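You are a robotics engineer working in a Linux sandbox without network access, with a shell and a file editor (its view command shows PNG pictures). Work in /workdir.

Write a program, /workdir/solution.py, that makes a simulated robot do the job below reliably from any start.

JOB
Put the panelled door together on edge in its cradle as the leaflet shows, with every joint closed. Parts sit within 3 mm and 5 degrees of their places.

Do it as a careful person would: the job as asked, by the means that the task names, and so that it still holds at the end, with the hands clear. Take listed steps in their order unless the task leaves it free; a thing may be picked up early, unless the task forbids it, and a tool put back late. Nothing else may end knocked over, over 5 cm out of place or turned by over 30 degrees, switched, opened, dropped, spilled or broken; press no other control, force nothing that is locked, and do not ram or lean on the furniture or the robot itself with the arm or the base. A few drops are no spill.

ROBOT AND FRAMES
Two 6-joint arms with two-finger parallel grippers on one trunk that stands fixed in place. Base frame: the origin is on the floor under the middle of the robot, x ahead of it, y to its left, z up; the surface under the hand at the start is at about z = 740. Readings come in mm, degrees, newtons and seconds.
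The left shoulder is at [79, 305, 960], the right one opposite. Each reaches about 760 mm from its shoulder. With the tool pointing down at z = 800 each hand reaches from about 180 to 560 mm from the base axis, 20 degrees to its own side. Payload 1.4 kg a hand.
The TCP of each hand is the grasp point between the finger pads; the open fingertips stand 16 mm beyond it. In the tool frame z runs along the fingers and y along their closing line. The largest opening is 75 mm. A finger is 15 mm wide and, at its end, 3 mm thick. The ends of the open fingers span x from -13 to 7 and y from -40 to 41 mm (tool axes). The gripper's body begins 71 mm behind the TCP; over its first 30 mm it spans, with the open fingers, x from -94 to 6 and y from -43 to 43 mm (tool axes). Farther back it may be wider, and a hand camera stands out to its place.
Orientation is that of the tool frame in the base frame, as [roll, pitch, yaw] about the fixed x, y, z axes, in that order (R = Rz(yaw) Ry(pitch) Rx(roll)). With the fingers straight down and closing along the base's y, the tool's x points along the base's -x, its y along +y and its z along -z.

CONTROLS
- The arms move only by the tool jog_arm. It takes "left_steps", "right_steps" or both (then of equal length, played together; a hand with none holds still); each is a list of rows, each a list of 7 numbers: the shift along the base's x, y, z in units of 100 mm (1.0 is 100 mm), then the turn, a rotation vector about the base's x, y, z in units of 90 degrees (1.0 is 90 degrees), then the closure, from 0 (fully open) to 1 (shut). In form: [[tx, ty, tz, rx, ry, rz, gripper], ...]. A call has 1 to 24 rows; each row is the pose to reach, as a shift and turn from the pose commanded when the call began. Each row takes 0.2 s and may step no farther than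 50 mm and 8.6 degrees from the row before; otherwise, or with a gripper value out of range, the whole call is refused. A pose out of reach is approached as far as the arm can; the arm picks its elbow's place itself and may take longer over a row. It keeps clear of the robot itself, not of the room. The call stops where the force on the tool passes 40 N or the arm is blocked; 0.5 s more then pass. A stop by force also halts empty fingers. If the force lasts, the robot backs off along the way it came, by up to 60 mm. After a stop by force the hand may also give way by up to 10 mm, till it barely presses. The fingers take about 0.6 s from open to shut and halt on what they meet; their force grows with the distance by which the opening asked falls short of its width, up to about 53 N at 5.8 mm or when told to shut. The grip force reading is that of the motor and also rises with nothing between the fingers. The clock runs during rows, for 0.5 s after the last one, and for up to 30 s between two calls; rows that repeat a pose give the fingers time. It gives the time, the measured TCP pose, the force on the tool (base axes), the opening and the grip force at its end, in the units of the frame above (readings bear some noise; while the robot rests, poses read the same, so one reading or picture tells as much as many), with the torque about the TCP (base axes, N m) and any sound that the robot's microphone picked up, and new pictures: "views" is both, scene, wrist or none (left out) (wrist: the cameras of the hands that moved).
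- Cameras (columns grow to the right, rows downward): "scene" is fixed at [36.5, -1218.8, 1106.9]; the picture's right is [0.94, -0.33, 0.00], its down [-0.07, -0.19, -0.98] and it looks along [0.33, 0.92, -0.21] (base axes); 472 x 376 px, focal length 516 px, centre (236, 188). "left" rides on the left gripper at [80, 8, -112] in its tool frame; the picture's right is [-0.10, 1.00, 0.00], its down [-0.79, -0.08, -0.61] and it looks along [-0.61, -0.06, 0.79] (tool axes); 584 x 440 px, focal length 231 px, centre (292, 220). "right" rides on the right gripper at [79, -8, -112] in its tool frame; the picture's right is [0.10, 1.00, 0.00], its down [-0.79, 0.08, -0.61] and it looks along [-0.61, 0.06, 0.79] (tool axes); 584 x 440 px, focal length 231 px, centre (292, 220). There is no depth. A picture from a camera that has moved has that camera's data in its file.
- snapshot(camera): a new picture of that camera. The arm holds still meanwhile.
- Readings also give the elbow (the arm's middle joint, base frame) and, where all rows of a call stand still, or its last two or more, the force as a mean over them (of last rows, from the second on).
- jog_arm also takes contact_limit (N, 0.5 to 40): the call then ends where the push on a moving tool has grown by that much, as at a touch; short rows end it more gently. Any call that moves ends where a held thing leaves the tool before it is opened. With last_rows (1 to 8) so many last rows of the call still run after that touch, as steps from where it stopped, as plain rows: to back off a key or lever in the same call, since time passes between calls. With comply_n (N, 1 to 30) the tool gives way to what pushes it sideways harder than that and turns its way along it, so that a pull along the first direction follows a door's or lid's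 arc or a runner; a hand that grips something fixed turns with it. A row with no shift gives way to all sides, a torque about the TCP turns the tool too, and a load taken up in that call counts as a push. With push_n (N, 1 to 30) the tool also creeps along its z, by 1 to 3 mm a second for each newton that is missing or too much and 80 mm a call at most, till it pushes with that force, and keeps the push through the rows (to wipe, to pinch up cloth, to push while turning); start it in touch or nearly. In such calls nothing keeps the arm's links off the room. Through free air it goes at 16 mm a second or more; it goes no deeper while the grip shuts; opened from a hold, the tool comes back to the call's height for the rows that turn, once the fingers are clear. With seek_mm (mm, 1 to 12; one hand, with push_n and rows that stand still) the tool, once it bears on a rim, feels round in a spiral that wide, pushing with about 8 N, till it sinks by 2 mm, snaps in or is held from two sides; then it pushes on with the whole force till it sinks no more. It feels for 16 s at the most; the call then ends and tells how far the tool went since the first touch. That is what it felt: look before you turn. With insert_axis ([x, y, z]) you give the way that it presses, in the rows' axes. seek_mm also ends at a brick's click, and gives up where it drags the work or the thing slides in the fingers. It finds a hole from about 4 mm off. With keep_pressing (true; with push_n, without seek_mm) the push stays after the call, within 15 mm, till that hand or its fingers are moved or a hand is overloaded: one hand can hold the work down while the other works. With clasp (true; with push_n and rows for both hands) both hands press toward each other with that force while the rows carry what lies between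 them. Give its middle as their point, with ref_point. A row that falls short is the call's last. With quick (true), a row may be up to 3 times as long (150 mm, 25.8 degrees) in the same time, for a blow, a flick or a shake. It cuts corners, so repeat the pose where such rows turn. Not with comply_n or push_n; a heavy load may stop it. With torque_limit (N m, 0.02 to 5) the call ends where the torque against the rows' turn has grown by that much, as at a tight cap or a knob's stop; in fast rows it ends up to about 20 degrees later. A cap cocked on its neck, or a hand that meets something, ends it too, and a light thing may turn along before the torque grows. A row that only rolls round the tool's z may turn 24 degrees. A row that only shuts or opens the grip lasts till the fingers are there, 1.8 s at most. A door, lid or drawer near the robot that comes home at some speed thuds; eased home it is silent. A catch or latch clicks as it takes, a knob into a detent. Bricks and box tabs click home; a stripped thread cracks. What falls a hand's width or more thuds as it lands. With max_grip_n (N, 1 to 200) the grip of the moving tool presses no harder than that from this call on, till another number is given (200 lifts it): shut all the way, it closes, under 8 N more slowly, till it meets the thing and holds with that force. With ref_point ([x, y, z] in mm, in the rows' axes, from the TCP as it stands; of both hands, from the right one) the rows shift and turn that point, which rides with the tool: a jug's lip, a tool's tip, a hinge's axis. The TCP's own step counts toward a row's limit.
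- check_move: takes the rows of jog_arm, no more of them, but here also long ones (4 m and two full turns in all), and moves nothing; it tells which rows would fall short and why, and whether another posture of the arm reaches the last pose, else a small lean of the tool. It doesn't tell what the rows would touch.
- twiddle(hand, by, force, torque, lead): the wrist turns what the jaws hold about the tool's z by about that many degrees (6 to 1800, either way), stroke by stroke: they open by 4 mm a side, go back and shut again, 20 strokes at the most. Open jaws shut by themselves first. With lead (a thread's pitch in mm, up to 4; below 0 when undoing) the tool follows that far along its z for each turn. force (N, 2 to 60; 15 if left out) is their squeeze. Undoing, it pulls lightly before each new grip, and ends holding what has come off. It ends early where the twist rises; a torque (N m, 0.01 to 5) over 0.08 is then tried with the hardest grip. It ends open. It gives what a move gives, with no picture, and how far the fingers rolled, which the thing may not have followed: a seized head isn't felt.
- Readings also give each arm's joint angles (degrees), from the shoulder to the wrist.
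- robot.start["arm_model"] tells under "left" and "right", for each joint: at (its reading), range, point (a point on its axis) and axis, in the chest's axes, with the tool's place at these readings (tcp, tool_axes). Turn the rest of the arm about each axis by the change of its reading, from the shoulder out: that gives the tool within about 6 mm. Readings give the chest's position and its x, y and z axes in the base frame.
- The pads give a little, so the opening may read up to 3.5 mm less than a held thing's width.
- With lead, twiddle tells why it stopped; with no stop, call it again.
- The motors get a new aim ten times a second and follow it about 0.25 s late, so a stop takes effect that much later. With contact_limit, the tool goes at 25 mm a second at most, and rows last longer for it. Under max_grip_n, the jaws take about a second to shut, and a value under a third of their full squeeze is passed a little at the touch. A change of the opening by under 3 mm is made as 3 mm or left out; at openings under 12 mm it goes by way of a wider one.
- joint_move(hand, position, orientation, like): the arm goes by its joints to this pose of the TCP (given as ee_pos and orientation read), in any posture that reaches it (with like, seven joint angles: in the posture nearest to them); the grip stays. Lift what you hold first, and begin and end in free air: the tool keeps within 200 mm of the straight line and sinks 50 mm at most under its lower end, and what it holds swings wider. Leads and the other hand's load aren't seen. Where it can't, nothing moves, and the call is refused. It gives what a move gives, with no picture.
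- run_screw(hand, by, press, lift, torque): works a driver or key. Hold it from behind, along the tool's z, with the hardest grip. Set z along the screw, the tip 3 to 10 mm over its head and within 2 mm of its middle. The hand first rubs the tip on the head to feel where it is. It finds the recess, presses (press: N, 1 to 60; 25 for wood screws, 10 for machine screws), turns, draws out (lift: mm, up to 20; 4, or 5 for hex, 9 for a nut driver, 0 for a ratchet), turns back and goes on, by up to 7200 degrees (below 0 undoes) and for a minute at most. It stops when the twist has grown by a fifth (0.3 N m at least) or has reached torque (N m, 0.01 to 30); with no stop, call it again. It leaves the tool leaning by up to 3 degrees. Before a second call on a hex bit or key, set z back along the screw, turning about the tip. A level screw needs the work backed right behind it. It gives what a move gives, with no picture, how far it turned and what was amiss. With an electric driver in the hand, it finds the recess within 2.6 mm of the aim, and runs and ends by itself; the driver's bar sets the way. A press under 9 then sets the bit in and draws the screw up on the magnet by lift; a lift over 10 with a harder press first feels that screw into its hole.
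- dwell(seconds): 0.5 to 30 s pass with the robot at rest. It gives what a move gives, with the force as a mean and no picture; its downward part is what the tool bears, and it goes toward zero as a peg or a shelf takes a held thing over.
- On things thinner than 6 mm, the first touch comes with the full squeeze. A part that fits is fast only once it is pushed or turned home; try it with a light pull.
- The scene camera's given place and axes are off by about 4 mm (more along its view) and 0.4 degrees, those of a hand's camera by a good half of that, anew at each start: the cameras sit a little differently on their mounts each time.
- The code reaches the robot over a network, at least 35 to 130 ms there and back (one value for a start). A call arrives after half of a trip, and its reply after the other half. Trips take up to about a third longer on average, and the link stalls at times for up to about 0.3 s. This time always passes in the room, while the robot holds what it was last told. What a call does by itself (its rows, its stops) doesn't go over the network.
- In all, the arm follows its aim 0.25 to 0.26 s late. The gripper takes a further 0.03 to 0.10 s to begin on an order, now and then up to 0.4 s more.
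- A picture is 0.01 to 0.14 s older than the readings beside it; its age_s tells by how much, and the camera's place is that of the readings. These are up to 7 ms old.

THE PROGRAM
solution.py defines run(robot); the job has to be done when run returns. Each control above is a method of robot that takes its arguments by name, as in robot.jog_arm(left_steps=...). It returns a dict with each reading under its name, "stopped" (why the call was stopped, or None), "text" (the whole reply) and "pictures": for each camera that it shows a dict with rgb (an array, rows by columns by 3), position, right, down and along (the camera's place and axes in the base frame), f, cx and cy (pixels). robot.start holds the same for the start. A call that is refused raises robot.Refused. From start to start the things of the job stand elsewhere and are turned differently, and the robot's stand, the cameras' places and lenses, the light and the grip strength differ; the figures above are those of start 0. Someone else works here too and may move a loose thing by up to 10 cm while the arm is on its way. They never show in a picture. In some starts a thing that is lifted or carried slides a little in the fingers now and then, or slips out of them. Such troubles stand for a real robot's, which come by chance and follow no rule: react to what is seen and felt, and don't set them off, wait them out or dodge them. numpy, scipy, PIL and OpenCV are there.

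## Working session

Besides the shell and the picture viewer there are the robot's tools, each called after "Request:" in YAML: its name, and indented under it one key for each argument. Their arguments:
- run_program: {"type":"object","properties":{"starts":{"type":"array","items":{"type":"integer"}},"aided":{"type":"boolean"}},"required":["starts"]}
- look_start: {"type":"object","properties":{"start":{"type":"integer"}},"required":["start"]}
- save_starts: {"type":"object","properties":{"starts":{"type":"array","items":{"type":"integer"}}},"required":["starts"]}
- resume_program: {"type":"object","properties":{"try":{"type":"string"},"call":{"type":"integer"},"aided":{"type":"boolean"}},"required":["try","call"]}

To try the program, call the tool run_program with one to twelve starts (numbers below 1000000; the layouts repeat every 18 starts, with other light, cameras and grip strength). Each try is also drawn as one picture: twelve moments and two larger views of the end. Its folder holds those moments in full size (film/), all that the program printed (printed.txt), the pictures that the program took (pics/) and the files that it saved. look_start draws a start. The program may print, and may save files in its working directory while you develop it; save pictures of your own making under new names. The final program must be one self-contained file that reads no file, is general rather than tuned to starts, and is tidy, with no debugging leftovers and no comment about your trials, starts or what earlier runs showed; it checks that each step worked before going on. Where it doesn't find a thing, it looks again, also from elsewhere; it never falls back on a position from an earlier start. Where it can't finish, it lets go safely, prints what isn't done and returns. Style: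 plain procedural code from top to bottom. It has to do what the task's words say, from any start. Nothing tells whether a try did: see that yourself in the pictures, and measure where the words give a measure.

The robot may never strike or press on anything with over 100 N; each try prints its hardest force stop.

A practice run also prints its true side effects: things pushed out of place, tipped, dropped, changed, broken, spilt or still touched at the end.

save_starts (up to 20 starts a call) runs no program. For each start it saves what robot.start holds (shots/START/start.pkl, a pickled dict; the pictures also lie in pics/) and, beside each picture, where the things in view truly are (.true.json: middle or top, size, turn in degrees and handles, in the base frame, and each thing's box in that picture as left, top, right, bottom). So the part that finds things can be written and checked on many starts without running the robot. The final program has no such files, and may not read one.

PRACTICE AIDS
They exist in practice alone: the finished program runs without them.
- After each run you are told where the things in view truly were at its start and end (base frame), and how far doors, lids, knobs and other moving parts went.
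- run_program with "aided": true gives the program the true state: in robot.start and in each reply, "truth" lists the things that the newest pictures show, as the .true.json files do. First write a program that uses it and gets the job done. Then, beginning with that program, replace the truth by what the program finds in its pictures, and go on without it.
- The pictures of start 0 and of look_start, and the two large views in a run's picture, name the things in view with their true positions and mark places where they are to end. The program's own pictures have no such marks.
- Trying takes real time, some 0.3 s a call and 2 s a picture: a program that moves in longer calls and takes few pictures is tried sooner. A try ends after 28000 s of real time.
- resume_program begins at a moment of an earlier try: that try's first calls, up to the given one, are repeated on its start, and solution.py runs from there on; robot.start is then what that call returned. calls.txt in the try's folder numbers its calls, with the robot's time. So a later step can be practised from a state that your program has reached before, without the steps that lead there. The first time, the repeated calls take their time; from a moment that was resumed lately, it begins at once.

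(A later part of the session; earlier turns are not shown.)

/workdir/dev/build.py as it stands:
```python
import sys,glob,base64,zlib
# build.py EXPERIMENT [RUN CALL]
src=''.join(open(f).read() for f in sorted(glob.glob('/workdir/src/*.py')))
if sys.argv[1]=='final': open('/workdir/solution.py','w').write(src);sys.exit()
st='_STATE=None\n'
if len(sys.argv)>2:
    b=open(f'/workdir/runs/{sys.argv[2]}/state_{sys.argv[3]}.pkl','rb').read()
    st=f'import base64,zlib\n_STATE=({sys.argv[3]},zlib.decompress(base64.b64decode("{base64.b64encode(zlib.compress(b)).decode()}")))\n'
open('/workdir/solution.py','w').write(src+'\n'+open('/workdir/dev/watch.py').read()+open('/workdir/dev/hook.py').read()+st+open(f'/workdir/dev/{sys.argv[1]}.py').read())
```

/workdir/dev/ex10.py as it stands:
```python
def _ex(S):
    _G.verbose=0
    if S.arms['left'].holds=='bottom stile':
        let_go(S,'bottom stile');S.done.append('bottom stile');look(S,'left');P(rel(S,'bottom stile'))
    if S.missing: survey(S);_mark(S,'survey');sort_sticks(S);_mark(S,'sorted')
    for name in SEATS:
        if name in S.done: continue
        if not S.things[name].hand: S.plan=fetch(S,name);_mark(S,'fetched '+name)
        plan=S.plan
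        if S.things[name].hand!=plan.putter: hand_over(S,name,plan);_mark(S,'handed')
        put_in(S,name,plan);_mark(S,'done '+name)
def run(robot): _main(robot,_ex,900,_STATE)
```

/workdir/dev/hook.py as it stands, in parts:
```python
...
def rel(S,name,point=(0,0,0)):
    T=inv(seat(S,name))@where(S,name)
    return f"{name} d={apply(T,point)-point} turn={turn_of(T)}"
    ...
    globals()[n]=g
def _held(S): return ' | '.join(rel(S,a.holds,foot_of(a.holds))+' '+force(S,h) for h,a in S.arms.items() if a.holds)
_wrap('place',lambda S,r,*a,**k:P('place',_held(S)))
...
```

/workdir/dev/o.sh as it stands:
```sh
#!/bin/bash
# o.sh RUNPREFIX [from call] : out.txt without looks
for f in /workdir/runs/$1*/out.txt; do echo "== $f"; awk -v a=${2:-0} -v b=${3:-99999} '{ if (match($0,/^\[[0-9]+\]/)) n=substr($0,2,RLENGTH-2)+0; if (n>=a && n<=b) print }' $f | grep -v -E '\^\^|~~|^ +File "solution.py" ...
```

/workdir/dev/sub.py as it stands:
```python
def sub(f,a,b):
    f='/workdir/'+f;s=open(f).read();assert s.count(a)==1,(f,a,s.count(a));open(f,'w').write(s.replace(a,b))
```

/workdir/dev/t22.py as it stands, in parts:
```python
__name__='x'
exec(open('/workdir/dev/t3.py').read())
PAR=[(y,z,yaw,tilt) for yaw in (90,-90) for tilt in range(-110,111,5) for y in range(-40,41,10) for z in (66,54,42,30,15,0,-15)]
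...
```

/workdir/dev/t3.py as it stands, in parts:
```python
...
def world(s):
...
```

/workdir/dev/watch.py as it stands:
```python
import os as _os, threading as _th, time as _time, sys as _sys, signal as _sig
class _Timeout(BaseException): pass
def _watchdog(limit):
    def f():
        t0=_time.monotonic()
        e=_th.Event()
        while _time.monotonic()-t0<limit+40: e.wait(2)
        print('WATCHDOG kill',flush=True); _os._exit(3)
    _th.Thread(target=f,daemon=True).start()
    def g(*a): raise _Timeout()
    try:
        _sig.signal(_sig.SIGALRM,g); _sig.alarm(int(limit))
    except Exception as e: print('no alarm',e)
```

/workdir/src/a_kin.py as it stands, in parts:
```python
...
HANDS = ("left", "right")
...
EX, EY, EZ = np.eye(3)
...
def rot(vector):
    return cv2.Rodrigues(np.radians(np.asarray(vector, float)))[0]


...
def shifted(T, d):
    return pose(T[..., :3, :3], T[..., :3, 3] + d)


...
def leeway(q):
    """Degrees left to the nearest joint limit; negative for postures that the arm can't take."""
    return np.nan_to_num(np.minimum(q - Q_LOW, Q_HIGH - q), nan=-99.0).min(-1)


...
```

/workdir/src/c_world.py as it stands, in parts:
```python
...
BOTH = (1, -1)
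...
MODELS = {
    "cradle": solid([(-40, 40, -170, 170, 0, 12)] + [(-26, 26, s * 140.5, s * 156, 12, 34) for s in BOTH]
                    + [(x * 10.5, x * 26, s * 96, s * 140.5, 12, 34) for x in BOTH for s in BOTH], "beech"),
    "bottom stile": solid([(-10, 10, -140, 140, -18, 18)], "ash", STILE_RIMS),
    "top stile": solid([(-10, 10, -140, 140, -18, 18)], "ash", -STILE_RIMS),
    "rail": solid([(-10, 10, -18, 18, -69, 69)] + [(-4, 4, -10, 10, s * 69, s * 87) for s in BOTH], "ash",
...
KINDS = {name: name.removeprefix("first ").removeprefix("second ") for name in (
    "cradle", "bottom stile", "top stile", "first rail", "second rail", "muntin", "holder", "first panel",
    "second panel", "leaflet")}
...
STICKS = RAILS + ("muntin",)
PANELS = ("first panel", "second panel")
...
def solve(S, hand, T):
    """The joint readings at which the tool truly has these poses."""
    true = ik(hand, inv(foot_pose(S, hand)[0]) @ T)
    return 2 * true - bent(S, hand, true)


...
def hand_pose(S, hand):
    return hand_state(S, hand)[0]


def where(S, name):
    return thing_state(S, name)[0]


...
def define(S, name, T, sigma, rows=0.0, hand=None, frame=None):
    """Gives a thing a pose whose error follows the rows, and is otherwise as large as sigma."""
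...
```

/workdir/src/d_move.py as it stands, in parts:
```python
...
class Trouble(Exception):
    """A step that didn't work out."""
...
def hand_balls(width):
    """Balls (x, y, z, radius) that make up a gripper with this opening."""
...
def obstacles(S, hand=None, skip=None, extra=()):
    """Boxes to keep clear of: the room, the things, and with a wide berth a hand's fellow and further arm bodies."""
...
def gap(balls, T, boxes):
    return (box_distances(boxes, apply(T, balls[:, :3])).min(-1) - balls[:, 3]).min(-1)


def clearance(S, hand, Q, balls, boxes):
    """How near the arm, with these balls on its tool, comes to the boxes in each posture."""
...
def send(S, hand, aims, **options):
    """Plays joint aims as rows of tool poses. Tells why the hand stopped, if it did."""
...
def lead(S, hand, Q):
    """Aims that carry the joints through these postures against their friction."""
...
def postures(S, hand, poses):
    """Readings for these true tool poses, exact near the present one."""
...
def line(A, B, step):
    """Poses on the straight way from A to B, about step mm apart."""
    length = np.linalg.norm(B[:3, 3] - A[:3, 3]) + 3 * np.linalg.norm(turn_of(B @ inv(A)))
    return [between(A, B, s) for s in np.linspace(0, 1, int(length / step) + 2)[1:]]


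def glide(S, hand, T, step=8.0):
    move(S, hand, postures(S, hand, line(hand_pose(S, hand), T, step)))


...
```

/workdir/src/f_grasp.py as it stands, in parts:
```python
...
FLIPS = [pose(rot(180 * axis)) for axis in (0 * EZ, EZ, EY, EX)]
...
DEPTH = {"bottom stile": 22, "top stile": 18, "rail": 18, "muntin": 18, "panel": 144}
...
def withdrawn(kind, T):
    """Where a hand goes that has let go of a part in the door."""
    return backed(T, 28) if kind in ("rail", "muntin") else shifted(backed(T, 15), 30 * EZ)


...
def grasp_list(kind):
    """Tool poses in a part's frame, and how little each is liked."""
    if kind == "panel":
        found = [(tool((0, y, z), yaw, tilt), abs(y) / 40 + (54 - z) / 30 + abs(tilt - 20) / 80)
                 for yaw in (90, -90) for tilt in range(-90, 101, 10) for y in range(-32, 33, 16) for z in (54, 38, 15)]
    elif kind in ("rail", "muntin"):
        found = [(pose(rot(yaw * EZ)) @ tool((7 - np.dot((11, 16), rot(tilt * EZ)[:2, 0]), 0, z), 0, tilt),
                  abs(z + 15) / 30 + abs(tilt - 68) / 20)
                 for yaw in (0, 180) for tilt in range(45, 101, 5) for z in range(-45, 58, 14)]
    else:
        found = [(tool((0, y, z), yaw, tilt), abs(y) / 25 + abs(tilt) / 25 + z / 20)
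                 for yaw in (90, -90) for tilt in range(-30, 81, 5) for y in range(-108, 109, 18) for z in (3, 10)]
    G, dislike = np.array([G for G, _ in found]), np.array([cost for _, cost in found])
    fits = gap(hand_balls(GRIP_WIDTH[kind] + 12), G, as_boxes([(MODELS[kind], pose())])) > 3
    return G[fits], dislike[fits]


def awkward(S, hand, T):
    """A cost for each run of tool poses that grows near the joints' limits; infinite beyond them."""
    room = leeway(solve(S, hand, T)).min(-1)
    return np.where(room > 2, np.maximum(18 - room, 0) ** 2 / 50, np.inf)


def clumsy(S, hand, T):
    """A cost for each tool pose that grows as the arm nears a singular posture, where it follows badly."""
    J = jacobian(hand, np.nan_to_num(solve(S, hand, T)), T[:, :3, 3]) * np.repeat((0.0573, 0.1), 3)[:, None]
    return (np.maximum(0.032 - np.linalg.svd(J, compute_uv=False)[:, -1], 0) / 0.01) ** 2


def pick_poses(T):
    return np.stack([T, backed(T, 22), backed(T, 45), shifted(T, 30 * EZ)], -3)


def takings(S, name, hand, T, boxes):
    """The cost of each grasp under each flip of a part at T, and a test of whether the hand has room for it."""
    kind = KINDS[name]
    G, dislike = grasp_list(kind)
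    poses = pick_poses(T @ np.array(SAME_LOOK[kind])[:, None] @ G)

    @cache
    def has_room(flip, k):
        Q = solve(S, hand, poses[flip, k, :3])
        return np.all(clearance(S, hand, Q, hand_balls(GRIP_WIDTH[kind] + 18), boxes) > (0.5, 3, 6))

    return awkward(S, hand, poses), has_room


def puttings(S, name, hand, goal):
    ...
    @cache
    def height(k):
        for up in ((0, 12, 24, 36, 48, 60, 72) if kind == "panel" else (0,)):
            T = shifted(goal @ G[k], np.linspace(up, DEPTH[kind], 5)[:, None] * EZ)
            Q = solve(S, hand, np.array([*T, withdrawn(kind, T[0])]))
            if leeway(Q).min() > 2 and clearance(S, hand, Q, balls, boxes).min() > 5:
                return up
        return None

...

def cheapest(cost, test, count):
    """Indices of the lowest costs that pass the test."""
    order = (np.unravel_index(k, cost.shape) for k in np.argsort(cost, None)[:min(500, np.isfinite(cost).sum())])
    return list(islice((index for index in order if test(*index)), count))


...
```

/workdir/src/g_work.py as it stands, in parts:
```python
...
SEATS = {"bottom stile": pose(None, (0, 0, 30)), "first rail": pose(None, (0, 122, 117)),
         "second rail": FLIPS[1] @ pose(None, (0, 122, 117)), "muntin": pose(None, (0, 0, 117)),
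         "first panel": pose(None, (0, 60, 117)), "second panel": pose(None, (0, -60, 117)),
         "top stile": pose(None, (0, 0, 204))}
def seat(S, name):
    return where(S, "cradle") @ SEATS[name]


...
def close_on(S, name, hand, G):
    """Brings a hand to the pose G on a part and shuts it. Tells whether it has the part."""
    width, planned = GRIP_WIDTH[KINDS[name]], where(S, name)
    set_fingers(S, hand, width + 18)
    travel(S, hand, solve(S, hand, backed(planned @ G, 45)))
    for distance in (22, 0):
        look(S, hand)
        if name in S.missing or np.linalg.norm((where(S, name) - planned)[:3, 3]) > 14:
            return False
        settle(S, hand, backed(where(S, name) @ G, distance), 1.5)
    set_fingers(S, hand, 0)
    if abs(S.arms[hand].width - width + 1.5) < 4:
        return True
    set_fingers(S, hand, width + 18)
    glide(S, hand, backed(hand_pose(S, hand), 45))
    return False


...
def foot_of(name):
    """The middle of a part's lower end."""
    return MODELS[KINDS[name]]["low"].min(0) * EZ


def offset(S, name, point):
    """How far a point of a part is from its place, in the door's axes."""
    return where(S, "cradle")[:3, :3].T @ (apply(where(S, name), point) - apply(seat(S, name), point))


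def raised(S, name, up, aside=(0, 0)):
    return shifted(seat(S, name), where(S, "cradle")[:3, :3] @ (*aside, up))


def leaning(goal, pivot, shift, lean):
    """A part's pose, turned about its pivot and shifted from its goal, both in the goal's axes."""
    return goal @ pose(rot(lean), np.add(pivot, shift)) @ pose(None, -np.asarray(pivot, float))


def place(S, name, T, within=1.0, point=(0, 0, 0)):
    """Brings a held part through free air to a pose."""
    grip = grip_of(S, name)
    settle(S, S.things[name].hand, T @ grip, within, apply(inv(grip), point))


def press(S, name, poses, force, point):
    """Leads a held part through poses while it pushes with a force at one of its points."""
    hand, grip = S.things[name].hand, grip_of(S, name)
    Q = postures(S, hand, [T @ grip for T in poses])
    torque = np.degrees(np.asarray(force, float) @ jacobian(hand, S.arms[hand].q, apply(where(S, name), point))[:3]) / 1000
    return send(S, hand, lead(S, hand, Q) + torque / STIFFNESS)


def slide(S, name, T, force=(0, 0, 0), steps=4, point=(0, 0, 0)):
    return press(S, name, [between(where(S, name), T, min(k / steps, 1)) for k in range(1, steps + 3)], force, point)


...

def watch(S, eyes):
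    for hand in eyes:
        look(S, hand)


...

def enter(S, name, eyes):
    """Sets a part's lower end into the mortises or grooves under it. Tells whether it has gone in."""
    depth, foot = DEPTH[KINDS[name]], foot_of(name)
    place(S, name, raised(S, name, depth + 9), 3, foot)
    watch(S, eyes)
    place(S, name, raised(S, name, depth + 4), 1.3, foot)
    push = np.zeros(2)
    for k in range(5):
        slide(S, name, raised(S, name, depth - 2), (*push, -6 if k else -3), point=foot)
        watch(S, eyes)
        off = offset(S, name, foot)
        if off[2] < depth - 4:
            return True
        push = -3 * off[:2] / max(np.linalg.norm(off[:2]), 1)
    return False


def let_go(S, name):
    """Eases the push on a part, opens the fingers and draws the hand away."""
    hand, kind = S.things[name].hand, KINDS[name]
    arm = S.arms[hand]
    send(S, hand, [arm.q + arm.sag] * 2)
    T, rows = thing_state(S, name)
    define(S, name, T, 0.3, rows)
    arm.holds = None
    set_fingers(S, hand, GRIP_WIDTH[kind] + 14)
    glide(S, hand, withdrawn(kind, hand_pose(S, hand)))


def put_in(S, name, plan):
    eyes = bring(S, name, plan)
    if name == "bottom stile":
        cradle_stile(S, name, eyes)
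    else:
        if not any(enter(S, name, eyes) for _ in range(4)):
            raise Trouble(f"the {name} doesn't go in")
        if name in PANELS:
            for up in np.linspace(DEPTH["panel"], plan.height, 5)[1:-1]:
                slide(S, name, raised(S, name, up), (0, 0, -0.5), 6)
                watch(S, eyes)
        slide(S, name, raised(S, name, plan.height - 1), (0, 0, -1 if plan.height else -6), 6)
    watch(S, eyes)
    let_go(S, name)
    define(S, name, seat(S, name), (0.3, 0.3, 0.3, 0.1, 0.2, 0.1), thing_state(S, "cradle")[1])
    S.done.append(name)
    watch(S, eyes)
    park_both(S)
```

```bash
cd /workdir; cat > /tmp/e.py <<'E'
exec(open('dev/sub.py').read())
sub('src/f_grasp.py','''abs(y) / 40 + (54 - z) / 30 + abs(tilt - 20) / 80)
                 for yaw in (90, -90) for tilt in range(-90, 101, 10) for y in range(-32, 33, 16) for z in (54, 38, 15)]''','''abs(y) / 40 + abs(52 - z) / 30 + abs(tilt - 20) / 80)
                 for yaw in (90, -90) for tilt in range(-90, 101, 5) for y in range(-40, 41, 10) for z in (66, 52, 36, 15)]''')
sub('src/f_grasp.py','''    return awkward(S, hand, poses), has_room''','''    cost = awkward(S, hand, poses)
    cost[np.isfinite(cost)] += crowded(poses[np.isfinite(cost), 0], boxes)
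    return cost, has_room''')
sub('src/f_grasp.py','''def pick_poses''','''def crowded(T, boxes):
    """An infinite cost for each tool pose where the gripper's bulk has no room."""
    balls = hand_balls(0)
    return np.where(gap(balls[balls[:, 3] > 5], T, boxes) > 2, 0, np.inf) if len(T) else 0


def pick_poses''')
s=open('src/f_grasp.py').read()
a=s.index('    @cache\n    def height(k)');b=s.index('def cheapest')
s=s[:a]+'''    ups = np.linspace(0, DEPTH[kind], 13 if kind == "panel" else 3)
    highest = ups[5] if kind == "panel" else 0

    @cache
    def height(k):
        T = shifted(goal @ G[k], ups[:, None] * EZ)
        Q = solve(S, hand, np.array([*T, *withdrawn(kind, T)]))
        going, leaving = ((leeway(Q) > 2) & (clearance(S, hand, np.nan_to_num(Q), balls, boxes) > 5)).reshape(2, -1)
        return next((up for n, up in enumerate(ups) if up <= highest and going[n:].all() and leaving[n]), None)

    poses = np.stack([shifted(goal @ G, up * EZ) for up in (highest, DEPTH[kind] + 10)], 1)
    cost = dislike + awkward(S, hand, poses)
    some = np.isfinite(cost)
    cost[some] += clumsy(S, hand, poses[some, 1]) + crowded(poses[some, 0], boxes)
    return cost, height


'''+s[b:]
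open('src/f_grasp.py','w').write(s)
sub('src/f_grasp.py','np.nan_to_num(solve(S, hand, T)), T[:, :3, 3])','solve(S, hand, T), T[:, :3, 3])')
E
python3 /tmp/e.py; sed -i 's/^TURN=.*/TURN={}/' dev/t3.py; python3 dev/t3.py | sed 's/botile.*firnel/firnel/'
```

```text
0 (470, -30) 1.9s firnel: r c3.7 p20,52 dir90/60 h24.0 | secnel: r c2.3 p0,52 dir90/60 h12.0 | topile: l c3.2 p18,3 dir-90/45 h0.0
1 (370, 70) 1.9s firnel: r c3.4 p40,66 dir90/65 h24.0 | secnel: r c0.3 p0,52 dir90/40 h0.0 | topile: l c0.8 p0,3 dir-90/15 h0.0
2 (470, 70) 2.9s firnel: r c5.3 p10,66 dir90/75 h60.0 | secnel: r c2.6 p0,52 dir90/60 h12.0 | topile: l c1.8 p0,3 dir-90/35 h0.0
3 (470, -30) 2.1s firnel: r c3.7 p20,52 dir90/60 h24.0 | secnel: r c5.4 p0,52 dir90/75 h36.0 | topile: l c3.2 p18,3 dir-90/45 h0.0
4 (420, 170) 2.2s firnel: r c5.4 p10,66 dir90/75 h60.0 | secnel: r c1.7 p0,52 dir90/60 h12.0 | topile: l c0.9 p0,3 dir-90/10u h0.0
5 (470, 170) 2.7s firnel: lr c8.3 p0,66 dir90/95 h48.0 z1112 | secnel: r c2.6 p0,52 dir90/70 h24.0 | topile: l c2.0 p0,3 dir-90/35 h0.0
6 (470, 120) 2.3s firnel: r c6.6 p10,66 dir90/75 h60.0 | secnel: r c2.7 p0,52 dir90/70 h24.0 | topile: l c1.6 p0,3 dir-90/35 h0.0
7 (520, 170) 3.9s firnel: ----NONE---- | secnel: lr c8.0 p-10,66 dir90/85 h24.0 z1017 | topile: lr c10.7 p-36,10 dir90/70 h0.0 z1017
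8 (520, 170) 2.6s firnel: ----NONE---- | secnel: r c3.6 p0,66 dir90/90 h36.0 | topile: lr c10.5 p-36,10 dir90/70 h0.0 z953
9 (420, -30) 3.3s firnel: r c4.3 p10,36 dir90/45 h24.0 | secnel: ----NONE---- | topile: l c1.7 p0,3 dir-90/35 h0.0
10 (470, 20) 2.3s firnel: ----NONE---- | secnel: ----NONE---- | topile: l c2.5 p0,3 dir-90/35 h0.0
11 (520, -30) 3.0s firnel: ----NONE---- | secnel: ----NONE---- | topile: l c5.7 p18,10 dir-90/55 h0.0
12 (470, 20) 2.9s firnel: r c4.2 p30,66 dir90/70 h24.0 | secnel: r c2.5 p-10,52 dir90/60 h12.0 | topile: l c2.5 p0,3 dir-90/35 h0.0
13 (370, -30) 2.9s firnel: rl c4.0 p0,52 dir-90/40 h0.0 z1038 | secnel: r c0.3 p0,52 dir90/45 h0.0 | topile: l c1.2 p0,3 dir-90/20 h0.0
14 (470, 70) 2.4s firnel: ----NONE---- | secnel: ----NONE---- | topile: l c1.8 p0,3 dir-90/35 h0.0
15 (420, 120) 3.2s firnel: l c4.3 p-40,52 dir-90/60 h36.0 | secnel: r c1.3 p0,52 dir90/60 h12.0 | topile: l c1.1 p0,3 dir-90/20 h0.0
16 (420, 120) 4.3s firnel: l c4.8 p-40,52 dir-90/60 h36.0 | secnel: l c4.8 p40,66 dir-90/55 h60.0 | topile: l c1.1 p0,3 dir-90/20 h0.0
17 (370, 120) 2.6s firnel: r c3.1 p30,66 dir90/70 h24.0 | secnel: lr c4.5 p0,52 dir90/45 h0.0 z1136 | topile: l c0.8 p0,3 dir-90/15 h0.0
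```

```bash
cd /workdir; cat > dev/t23.py <<'E'
__name__='x'
exec(open('/workdir/dev/t3.py').read())
G,dis=grasp_list('panel');print(len(G))
for s in (7,8,9,10,11,14,5):
    S=world(s);c=where(S,'cradle')
    for n in list(SEATS)[:4]: define(S,n,c@SEATS[n],.1)
    print(s,CR[s],where(S,'holder')[:2,3],np.degrees(np.arctan2(*where(S,'holder')[1::-1,1])))
    for n,alone in ((PANELS[0],0),(PANELS[1],0),(PANELS[0],1),(PANELS[1],1)):
        boxes=obstacles(S,skip=PANELS[1-PANELS.index(n)] if alone else None);o=[]
        for h in HANDS:
          o.append(h[0])
          for d in (-23,-16,-8,0,8,16,23):
            T=where(S,n)@np.array(FLIPS)[:,None]@G;T=T[T[...,2,3]>where(S,n)[2,3]]
            T[:,:3,:3]=rot(d*EZ)@T[:,:3,:3];poses=pick_poses(T)
            cost=awkward(S,h,poses);poses=poses[cost<4];poses=poses[crowded(poses[:,0],boxes)==0] if len(poses) else poses
            st=len(poses)//60+1
            ok=sum(np.all(clearance(S,h,solve(S,h,p[:3]),hand_balls(35),boxes)>(.5,3,6)) for p in poses[::st])*st
            o.append(f'{ok:4d}')
        print('   ',n[:3],'alone' if alone else 'both ',where(S,n)[:2,3],' '.join(o),flush=True)
E
time python3 dev/t23.py
```

```text
1824
7 (520, 170) [ 637.5 -118.5] -63.0
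    fir both  [ 614. -130.] l   18   30    0    0    2   24   85 r    0    0    0    0    0   21  144
    sec both  [ 661. -107.] l    0    4   18   39    0    0    0 r    0    0    0    0    0    0    0
    fir alone [ 614. -130.] l   18   30    0    0    2   24   85 r    0    0    0    0    0   21  144
    sec alone [ 661. -107.] l    0    4   18   39    0    0    0 r    0    0    0    0    0    0    0
8 (520, 170) [ 616.5 -176. ] -116.00000000000001
    fir both  [ 593. -165.] l    0    0    0    0    0    0    0 r  275  418  627  600  780  448   20
    sec both  [ 640. -187.] l    0    0    0    0    0    0    0 r  152  272  414  413  531    0    0
    fir alone [ 593. -165.] l    0    0    0    0    0    0    0 r  275  418  627  600  870  645   72
    sec alone [ 640. -187.] l    0    0    0    0    0    0    0 r  207  333  495  413  531    0    0
9 (420, -30) [ 539.  -286.5] -94.0
    fir both  [ 513. -285.] l    0    0    0    0    4   12   10 r  676 1064 1500 1239 1102 1012  506
    sec both  [ 565. -288.] l    0    0    0    0    0    0    0 r  532  608  272    0    0   57  247
    fir alone [ 513. -285.] l    0    0    0    0    4   12   10 r  676 1064 1500 1239 1140  920  506
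    sec alone [ 565. -288.] l    0    0    0    0    0    0    0 r  748  819  456    0    0   52  288
10 (470, 20) [ 585.5 -244. ] -84.0
    fir both  [ 560. -247.] l    0    0    0    0    4    0    0 r  437  448   48    0   48  176   96
    sec both  [ 611. -241.] l    0    0    0    0    0    0    0 r   48    0    0    0    0    0   42
    fir alone [ 560. -247.] l    0    0    0    0    4    0    0 r  437  448   48    0   48  176   96
    sec alone [ 611. -241.] l    0    0    0    0    0    0    0 r  154    0    0    0    0    0   90
11 (520, -30) [ 632.  -359.5] -84.0
    fir both  [ 606. -362.] l    0    0    0    0    0    0    0 r    0    0    0    0  204  190  117
    sec both  [ 658. -357.] l    0    0    0    0    0    0    0 r    0    0    0    0    0   40   65
    fir alone [ 606. -362.] l    0    0    0    0    0    0    0 r    0    0    0    0  204  190  117
    sec alone [ 658. -357.] l    0    0    0    0    0    0    0 r    0    0    0    0    0   70   84
14 (470, 70) [ 671.5 -176.5] -87.0
    fir both  [ 646. -178.] l    0    0    0    0    0    0    2 r  168   12    0    0    0    0    0
    sec both  [ 697. -175.] l    0    0    0    0    0    0    0 r   42    0    0    0    0    0    0
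    fir alone [ 646. -178.] l    0    0    0    0    0    0    2 r  168   12    0    0    0    0    0
    sec alone [ 697. -175.] l    0    0    0    0    0    0    0 r   51    0    0    0    0    0    0
5 (470, 170) [ 581.5 -100.5] -98.0
    fir both  [556. -97.] l    0    0    0  112  170  126  100 r  348  528  638 1044  748   12    0
    sec both  [ 607. -104.] l    0    0    0    0   12   42   40 r  216  224  376  590    0    0    0
    fir alone [556. -97.] l    0    0    0  112  170  126  100 r  348  528  638 1044  986   30    0
    sec alone [ 607. -104.] l    0    0    0    0   12   72   50 r  260  306  486  590    0    0    0
real	0m15.473s
user	0m16.127s
sys	0m0.230s
```

```bash
cd /workdir; cat > /tmp/e.py <<'E'
exec(open('dev/sub.py').read())
s=open('src/g_work.py').read()
a=s.index('def enter(');b=s.index('def let_go')
s=s[:a]+'''def wiggle(S, name, T, push, sway=2.5):
    """Pushes a part down toward a pose while the push circles, so that it slips off edges."""
    angles = np.arange(12) * np.pi / 3
    forces = np.c_[sway * np.cos(angles), sway * np.sin(angles), np.full(12, -push)]
    return press(S, name, [T] * 14, [*forces, -push * EZ, -push * EZ], foot_of(name))


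def ends(S, name):
    """How far the two ends of a part's lower edge are from their places."""
    half = min(MODELS[KINDS[name]]["high"][0, 1], 122) * (name not in STICKS)
    return np.array([offset(S, name, foot_of(name) + s * half * EY) for s in BOTH])


def enter(S, name, eyes):
    """Sets a part's tenons or mortises onto their mates. Tells whether they have gone in."""
    depth, foot = DEPTH[KINDS[name]], foot_of(name)
    place(S, name, raised(S, name, depth + 9), 3, foot)
    watch(S, eyes)
    place(S, name, raised(S, name, depth + 3), 1.1, foot)
    slide(S, name, raised(S, name, depth - 6), steps=2)
    off = ends(S, name)
    if np.abs(off[:, :2]).max() < 2.2 or off[:, 2].min() < depth - 1:
        wiggle(S, name, raised(S, name, depth - 4), 8)
    watch(S, eyes)
    return ends(S, name)[:, 2].max() < depth - 4


def enter_panel(S, name, eyes):
    """Dips the edge of the leaning panel into the grooves, draws it to their walls and rights it. Tells whether it is in."""
    depth, edge = DEPTH["panel"], np.array([-3, 0, -75])

    def at(lean, x, z):
        return leaning(seat(S, name), edge, (3 + x, 0, depth + z), (0, -lean, 0))

    for up in (28, 22):
        place(S, name, at(11, 0.5, up), 1.1, edge)
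        watch(S, eyes)
    place(S, name, at(11, 0.5, 5), 1.5, edge)
    slide(S, name, at(11, 0.5, -5), steps=2)
    watch(S, eyes)
    if ends(S, name)[:, 2].max() > 150:
        return False
    slide(S, name, at(11, -5, -3), (-2, 0, -3), point=edge)
    watch(S, eyes)
    slide(S, name, at(0, -4, -7), (-1, 0, -3), 8, edge)
    wiggle(S, name, at(0, -3, -10), 3, 1.5)
    watch(S, eyes)
    return ends(S, name)[:, 2].max() < depth - 4


'''+s[b:]
a=s.index('    else:\n        if not any(enter');b=s.index('    watch(S, eyes)\n    let_go')
s=s[:a]+'''    elif not any((enter_panel if name in PANELS else enter)(S, name, eyes) for _ in range(10)):
        raise Trouble(f"the {name} doesn't go in")
    if name in PANELS:
        for up in np.linspace(DEPTH["panel"], plan.height, 5)[1:]:
            slide(S, name, raised(S, name, up), (0, 0, -0.5), 6)
            watch(S, eyes)
    else:
        slide(S, name, raised(S, name, -1), (0, 0, -4), 4)
        wiggle(S, name, raised(S, name, -1), 12)
'''+s[b:]
s=s.replace('''    glide(S, hand, withdrawn(kind, hand_pose(S, hand)))
''','''    send(S, hand, lead(S, hand, postures(S, hand, line(hand_pose(S, hand), withdrawn(kind, hand_pose(S, hand)), 6))))
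''')
s=s.replace('''    if abs(S.arms[hand].width - width + 1.5) < 4:''','''    if 0.33 * width < S.arms[hand].width < width + 2.5 and (name in PANELS or S.arms[hand].width > width - 5.5):''')
open('src/g_work.py','w').write(s)
sub('dev/hook.py',"def _held(S): return ' | '.join(rel(S,a.holds,foot_of(a.holds))","def _held(S): return ' | '.join(rel(S,a.holds,foot_of(a.holds))")
sub('dev/ex10.py','_ex,900','_ex,1200')
E
python3 /tmp/e.py; python3 dev/build.py ex10
```

```text
(no output)
```

Request:
run_program:
  starts: [19,31]

```text
start 19: the program ran to its end; ended at 160 s after 91 calls; force stops 0; side effects: none; picture: runs/024_start19/film.png
truly, at the start (base frame, mm): ash stile middle [258.0, 57.0, 758.0], turned -84.0 degrees; ash stile middle [418.0, 417.0, 758.0], turned 17.0 degrees; ash rail middle [294.0, -136.0, 750.0], turned -90.0 degrees; ash rail middle [334.0, -365.0, 750.0], turned -79.0 degrees; ash muntin middle [263.0, -231.0, 750.0], turned -115.0 degrees; walnut panel middle [447.0, -241.0, 823.0], turned -67.0 degrees; walnut panel middle [495.0, -221.0, 823.0], turned -67.0 degrees; model drawer middle [339.0, 695.0, 760.0], turned -90.0 degrees; model drawer middle [226.0, 695.0, 760.0], turned -87.0 degrees; model drawer middle [452.0, 695.0, 760.0], turned -93.0 degrees
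truly, at the end (base frame, mm): ash stile middle [258.0, 57.0, 758.0], turned -84.0 degrees; ash stile middle [418.0, 417.0, 758.0], turned 17.0 degrees; ash rail middle [241.0, -158.0, 750.0], turned -90.0 degrees; ash rail middle [334.0, -365.0, 750.0], turned -79.0 degrees; ash muntin middle [263.0, -231.0, 750.0], turned -115.0 degrees; walnut panel middle [447.0, -241.0, 823.0], turned -67.0 degrees; walnut panel middle [495.0, -221.0, 823.0], turned -67.0 degrees; panel holder middle [471.0, -231.0, 752.0], turned -67.0 degrees
EXC Trouble("I can't find the first rail")

start 31: the program ran to its end; ended at 146 s after 84 calls; force stops 0; side effects: door stile a is still touched; picture: runs/024_start31/film.png
truly, at the start (base frame, mm): ash stile middle [306.0, 219.0, 758.0], turned -165.0 degrees; ash stile middle [354.0, 339.0, 758.0], turned -3.0 degrees; ash rail middle [267.0, -245.0, 750.0], turned -100.0 degrees; ash rail middle [258.0, -442.0, 750.0], turned -78.0 degrees; ash muntin middle [275.0, -330.0, 750.0], turned -90.0 degrees; walnut panel middle [425.0, -317.0, 823.0], turned -76.0 degrees; walnut panel middle [476.0, -305.0, 823.0], turned -76.0 degrees; panel holder middle [450.0, -311.0, 752.0], turned -76.0 degrees; leaflet middle [667.0, 31.0, 873.0], turned -94.0 degrees
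truly, at the end (base frame, mm): ash stile middle [366.0, -37.0, 814.0], turned 90.0 degrees; ash stile middle [354.0, 339.0, 758.0], turned -3.0 degrees; ash rail middle [267.0, -245.0, 750.0], turned -100.0 degrees; ash rail middle [258.0, -442.0, 750.0], turned -78.0 degrees; ash muntin middle [275.0, -330.0, 750.0], turned -90.0 degrees; walnut panel middle [425.0, -317.0, 823.0], turned -76.0 degrees; walnut panel middle [476.0, -305.0, 823.0], turned -76.0 degrees; panel holder middle [450.0, -311.0, 752.0], turned -76.0 degrees; leaflet middle [667.0, 31.0, 873.0], turned -94.0 degrees
EXC NoWay("the left hand can't reach there")
```

```bash
cd /workdir; dev/o.sh 024
```

```text
== /workdir/runs/024_start19/out.txt
[20] MARK survey t=36.0 cpu=3 real=16
[91] Traceback (most recent call last):
    try: f(S)
    if S.missing: survey(S);_mark(S,'survey');sort_sticks(S);_mark(S,'sorted')
  File "solution.py", line 1073, in sort_sticks
    find_missing(S)
  File "solution.py", line 1040, in find_missing
    survey(S)
  File "solution.py", line 981, in survey
    raise Trouble("I can't find the " + " and the ".join(sorted(S.missing)))
<run_path>.Trouble: I can't find the first rail

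[91] MARK end t=159.7 cpu=11 real=77
== /workdir/runs/024_start31/out.txt
[56] MARK survey t=94.8 cpu=6 real=47
[68] MARK sorted t=117.2 cpu=9 real=58
[68] plan bottom stile ll c0.2 p0,3 dir140/0 h0.0
[77] hold bottom stile left F=[0.43 1.01 3.99] w=19.8
[79] MARK fetched bottom stile t=133.8 cpu=9 real=66
[84] Traceback (most recent call last):
    try: f(S)
    put_in(S,name,plan);_mark(S,'done '+name)
  File "solution.py", line 1466, in put_in
    cradle_stile(S, name, eyes)
  File "solution.py", line 1394, in cradle_stile
    place(S, name, at(14, 2, 4, 6, up), 1, corner)
    r=f(S,*a,**k);after(S,r,*a,**k);return r
  File "solution.py", line 1346, in place
    settle(S, S.things[name].hand, T @ grip, within, apply(inv(grip), point))
  File "solution.py", line 767, in settle
    glide(S, hand, T)
  File "solution.py", line 758, in glide
    move(S, hand, postures(S, hand, line(hand_pose(S, hand), T, step)))
  File "solution.py", line 747, in postures
    raise NoWay(f"the {hand} hand can't reach there")
<run_path>.NoWay: the left hand can't reach there

[84] MARK end t=146.0 cpu=10 real=77
```

```bash
cd /workdir; LOOK=1 W=200 dev/o.sh 024_start19 0 60 | head -50; cat dev/pv.py; LOOK=1 dev/o.sh 024_start31 0 60 | head -40
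```

```text
== /workdir/runs/024_start19/out.txt
[4] look left  
[6] look left cradle:236/0.81 topile:59/1.14 
[8] look left cradle:100/0.70 topile:39/0.80 lealet:135/0.68 
[10] look left cradle:191/0.83 topile:94/0.77 lealet:21/1.12 holder:38/0.79 firnel:68/0.54 secnel:20/0.58 
[13] look right cradle:114/0.76 lealet:84/0.41 holder:47/0.86 firnel:87/0.38 secnel:36/0.43 botile:17/0.86 muntin:142/0.68 firail:105/0.80 
[15] look right cradle:157/0.79 lealet:99/0.53 holder:54/0.96 firnel:99/0.41 secnel:33/0.49 muntin:16/0.69 firail:46/0.72 secail:69/0.54 
[17] look right cradle:155/0.81 topile:46/0.80 lealet:158/0.55 holder:34/0.84 firnel:153/0.43 secnel:97/0.39 
[19] look right cradle:185/0.83 topile:79/0.83 lealet:66/0.72 holder:50/0.91 firnel:20/0.48 secnel:24/0.51 botile:174/0.86 muntin:68/0.99 firail:80/0.87 secail:134/0.58 
[20] MARK survey t=36.0 cpu=3 real=16
[23] look right cradle:160/0.72 topile:35/0.67 lealet:116/0.91 holder:13/1.11 botile:72/0.85 muntin:20/1.16 firail:189/0.71 
[26] look right holder:44/0.89 firnel:56/0.77 secail:329/0.46 
[29] look right cradle:73/0.79 topile:44/0.86 lealet:56/0.18 holder:69/0.95 firnel:104/0.40 botile:61/0.77 muntin:276/0.74 LOST first rail
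[31] look right cradle:157/0.78 lealet:95/0.38 holder:35/1.08 firnel:82/0.65 botile:112/0.84 muntin:48/1.08 
[33] look right cradle:166/0.76 lealet:101/0.48 holder:44/0.60 botile:99/0.92 muntin:107/1.08 
[35] look right cradle:177/0.79 lealet:115/0.49 holder:36/1.02 firnel:57/0.47 secnel:77/0.66 botile:112/0.78 muntin:53/1.08 
[39] look left cradle:165/0.87 topile:81/0.99 lealet:72/0.60 botile:114/0.74 
[41] look left cradle:242/0.81 topile:61/1.12 lealet:142/0.44 holder:23/0.79 secnel:19/0.47 
[43] look left cradle:117/0.81 topile:39/0.84 lealet:132/0.56 holder:65/0.74 firnel:86/0.53 secnel:80/0.57 secail:5/0.64 
[45] look left cradle:187/0.87 topile:95/0.83 lealet:24/1.08 holder:33/0.87 firnel:64/0.52 secnel:4/0.09 botile:179/0.90 muntin:98/0.63 secail:69/0.82 
[48] look right cradle:120/0.80 lealet:82/0.44 holder:31/0.99 firnel:53/0.50 secnel:16/0.47 botile:47/0.88 muntin:143/0.56 secail:49/0.87 
[50] look right cradle:158/0.84 lealet:99/0.55 holder:53/1.00 firnel:99/0.49 secnel:29/0.49 muntin:17/0.67 secail:47/0.74 
[52] look right cradle:150/0.81 topile:44/0.89 lealet:158/0.55 holder:33/0.83 firnel:152/0.41 secnel:96/0.41 
[54] look right cradle:180/0.86 topile:78/0.87 lealet:65/0.71 holder:48/0.91 firnel:18/0.57 secnel:23/0.51 botile:171/0.89 muntin:65/1.00 secail:90/0.81 
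[57] look left cradle:88/0.81 topile:111/0.94 lealet:112/0.32 
[59] look left topile:68/1.06 lealet:133/0.49 
# pv.py RUN call,call,... [cols] [scale] [crop u0,v0,u1,v1 in upright picture] : pictures with overlay
exec(open('/workdir/dev/base.py').read())
def load(run): return pickle.load(open(f'/workdir/runs/{run}/log.pkl','rb'))
def state(l,key='after'):
    S=SimpleNamespace(**pickle.loads(l.get(key) or l['S']))
    S.robot=SimpleNamespace(start={'pictures':l['reply']['pictures']},snapshot=lambda camera:l['reply'])
    return S,take_view(S,l['args']['camera'])
if __name__=='__main__':
    L={l['n']:l for l in load(sys.argv[1])};ims=[];sc=float(sys.argv[4]) if len(sys.argv)>4 else 1
    for k in sys.argv[2].split(','):
        raw=k.endswith('r');l=L[int(k.rstrip('r'))];S,v=state(l)
        im=overlay(S,v,s=sc) if not raw else np.ascontiguousarray(cv2.resize((255*(v['rgb']/255)**.8).astype('u1'),None,fx=sc,fy=sc,interpolation=cv2.INTER_CUBIC)[::-1,::-1])
        if len(sys.argv)>5: a,b,c,d=[int(float(t)*sc) for t in sys.argv[5].split(',')];im=np.ascontiguousarray(im[b:d,a:c])
        cv2.putText(im,k,(5,20),0,.7,(255,255,0),2);ims.append(im)
    sheet(ims,int(sys.argv[3]) if len(sys.argv)>3 else 3,'/workdir/dev/s.png')
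== /workdir/runs/024_start31/out.txt
[4] look left  
[6] look left botile:115/0.75 
[8] look left botile:12/0.61 lealet:107/0.66 
[10] look left botile:184/0.94 lealet:21/1.08 
[13] look right lealet:83/0.47 cradle:157/0.82 firail:93/0.79 
[15] look right lealet:86/0.49 cradle:201/0.81 firail:15/0.49 holder:57/0.92 firnel:107/0.50 secnel:47/0.50 
[17] look right botile:80/0.73 lealet:118/0.56 cradle:111/0.80 topile:47/0.72 holder:16/0.64 firnel:116/0.38 secnel:126/0.42 
[19] look right botile:174/0.78 lealet:46/0.74 cradle:185/0.81 topile:95/0.82 firail:119/0.60 holder:51/0.77 firnel:107/0.43 secnel:47/0.30 secail:82/0.45 
[22] look left botile:114/0.68 lealet:99/0.31 topile:93/0.83 
[24] look left botile:23/0.72 lealet:126/0.37 topile:44/0.75 
[26] look left lealet:158/0.51 topile:9/0.45 
[28] look left botile:154/0.70 lealet:104/0.45 cradle:255/0.72 topile:114/0.80 holder:19/0.42 
[31] look right cradle:31/0.87 firail:19/0.59 holder:78/0.89 firnel:129/0.48 secnel:93/0.60 secail:36/0.95 LOST leaflet
[33] look right lealet:120/0.22 holder:24/0.78 firnel:142/0.49 secnel:67/0.44 
[35] look right lealet:181/0.41 firnel:103/0.44 secnel:103/0.43 
[37] look right botile:10/0.66 lealet:131/0.40 cradle:293/0.81 firail:90/1.03 holder:55/0.76 firnel:70/0.42 secnel:48/0.42 secail:95/0.48 
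[40] look left botile:203/0.66 lealet:84/0.44 cradle:146/0.74 topile:98/0.75 
[42] look left botile:118/0.75 lealet:118/0.43 cradle:211/0.75 topile:70/0.84 holder:26/0.47 secnel:46/0.40 
[44] look left lealet:116/0.56 cradle:123/0.70 firail:44/0.40 holder:59/0.61 firnel:84/0.41 secnel:81/0.47 
[46] look left botile:172/0.83 lealet:21/1.09 cradle:190/0.79 topile:105/0.77 firail:102/0.45 holder:31/0.76 firnel:64/0.45 secnel:7/0.38 secail:85/0.39 
[49] look right lealet:84/0.37 cradle:198/0.79 firail:89/0.77 holder:37/0.88 firnel:42/0.53 secnel:17/0.51 secail:134/0.51 muntin:118/0.52 
[51] look right botile:25/0.75 lealet:110/0.39 cradle:265/0.81 topile:15/0.86 firail:14/0.56 holder:60/0.91 firnel:126/0.47 secnel:49/0.48 muntin:4/0.63 
[53] look right botile:138/0.78 lealet:141/0.57 cradle:98/0.79 topile:80/0.77 firnel:29/0.52 secnel:93/0.39 
[55] look right botile:150/0.81 lealet:22/1.10 cradle:179/0.83 topile:88/0.81 firail:104/0.42 holder:66/0.80 firnel:125/0.41 secnel:89/0.38 secail:33/0.52 muntin:81/0.44 
[56] MARK survey t=94.8 cpu=6 real=47
[59] look right botile:35/0.58 lealet:110/0.53 cradle:167/0.70 firail:192/0.64 holder:52/0.83 firnel:29/0.64 muntin:35/1.01 LOST top stile
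```

```bash
cd /workdir; python3 dev/pv.py 024_start19 29,31,33,35,48,54 3 1; cp dev/s.png dev/s1.png; python3 dev/pv.py 024_start31 13,19,31,37,49,59 3 1
```

```text
(no output)
```

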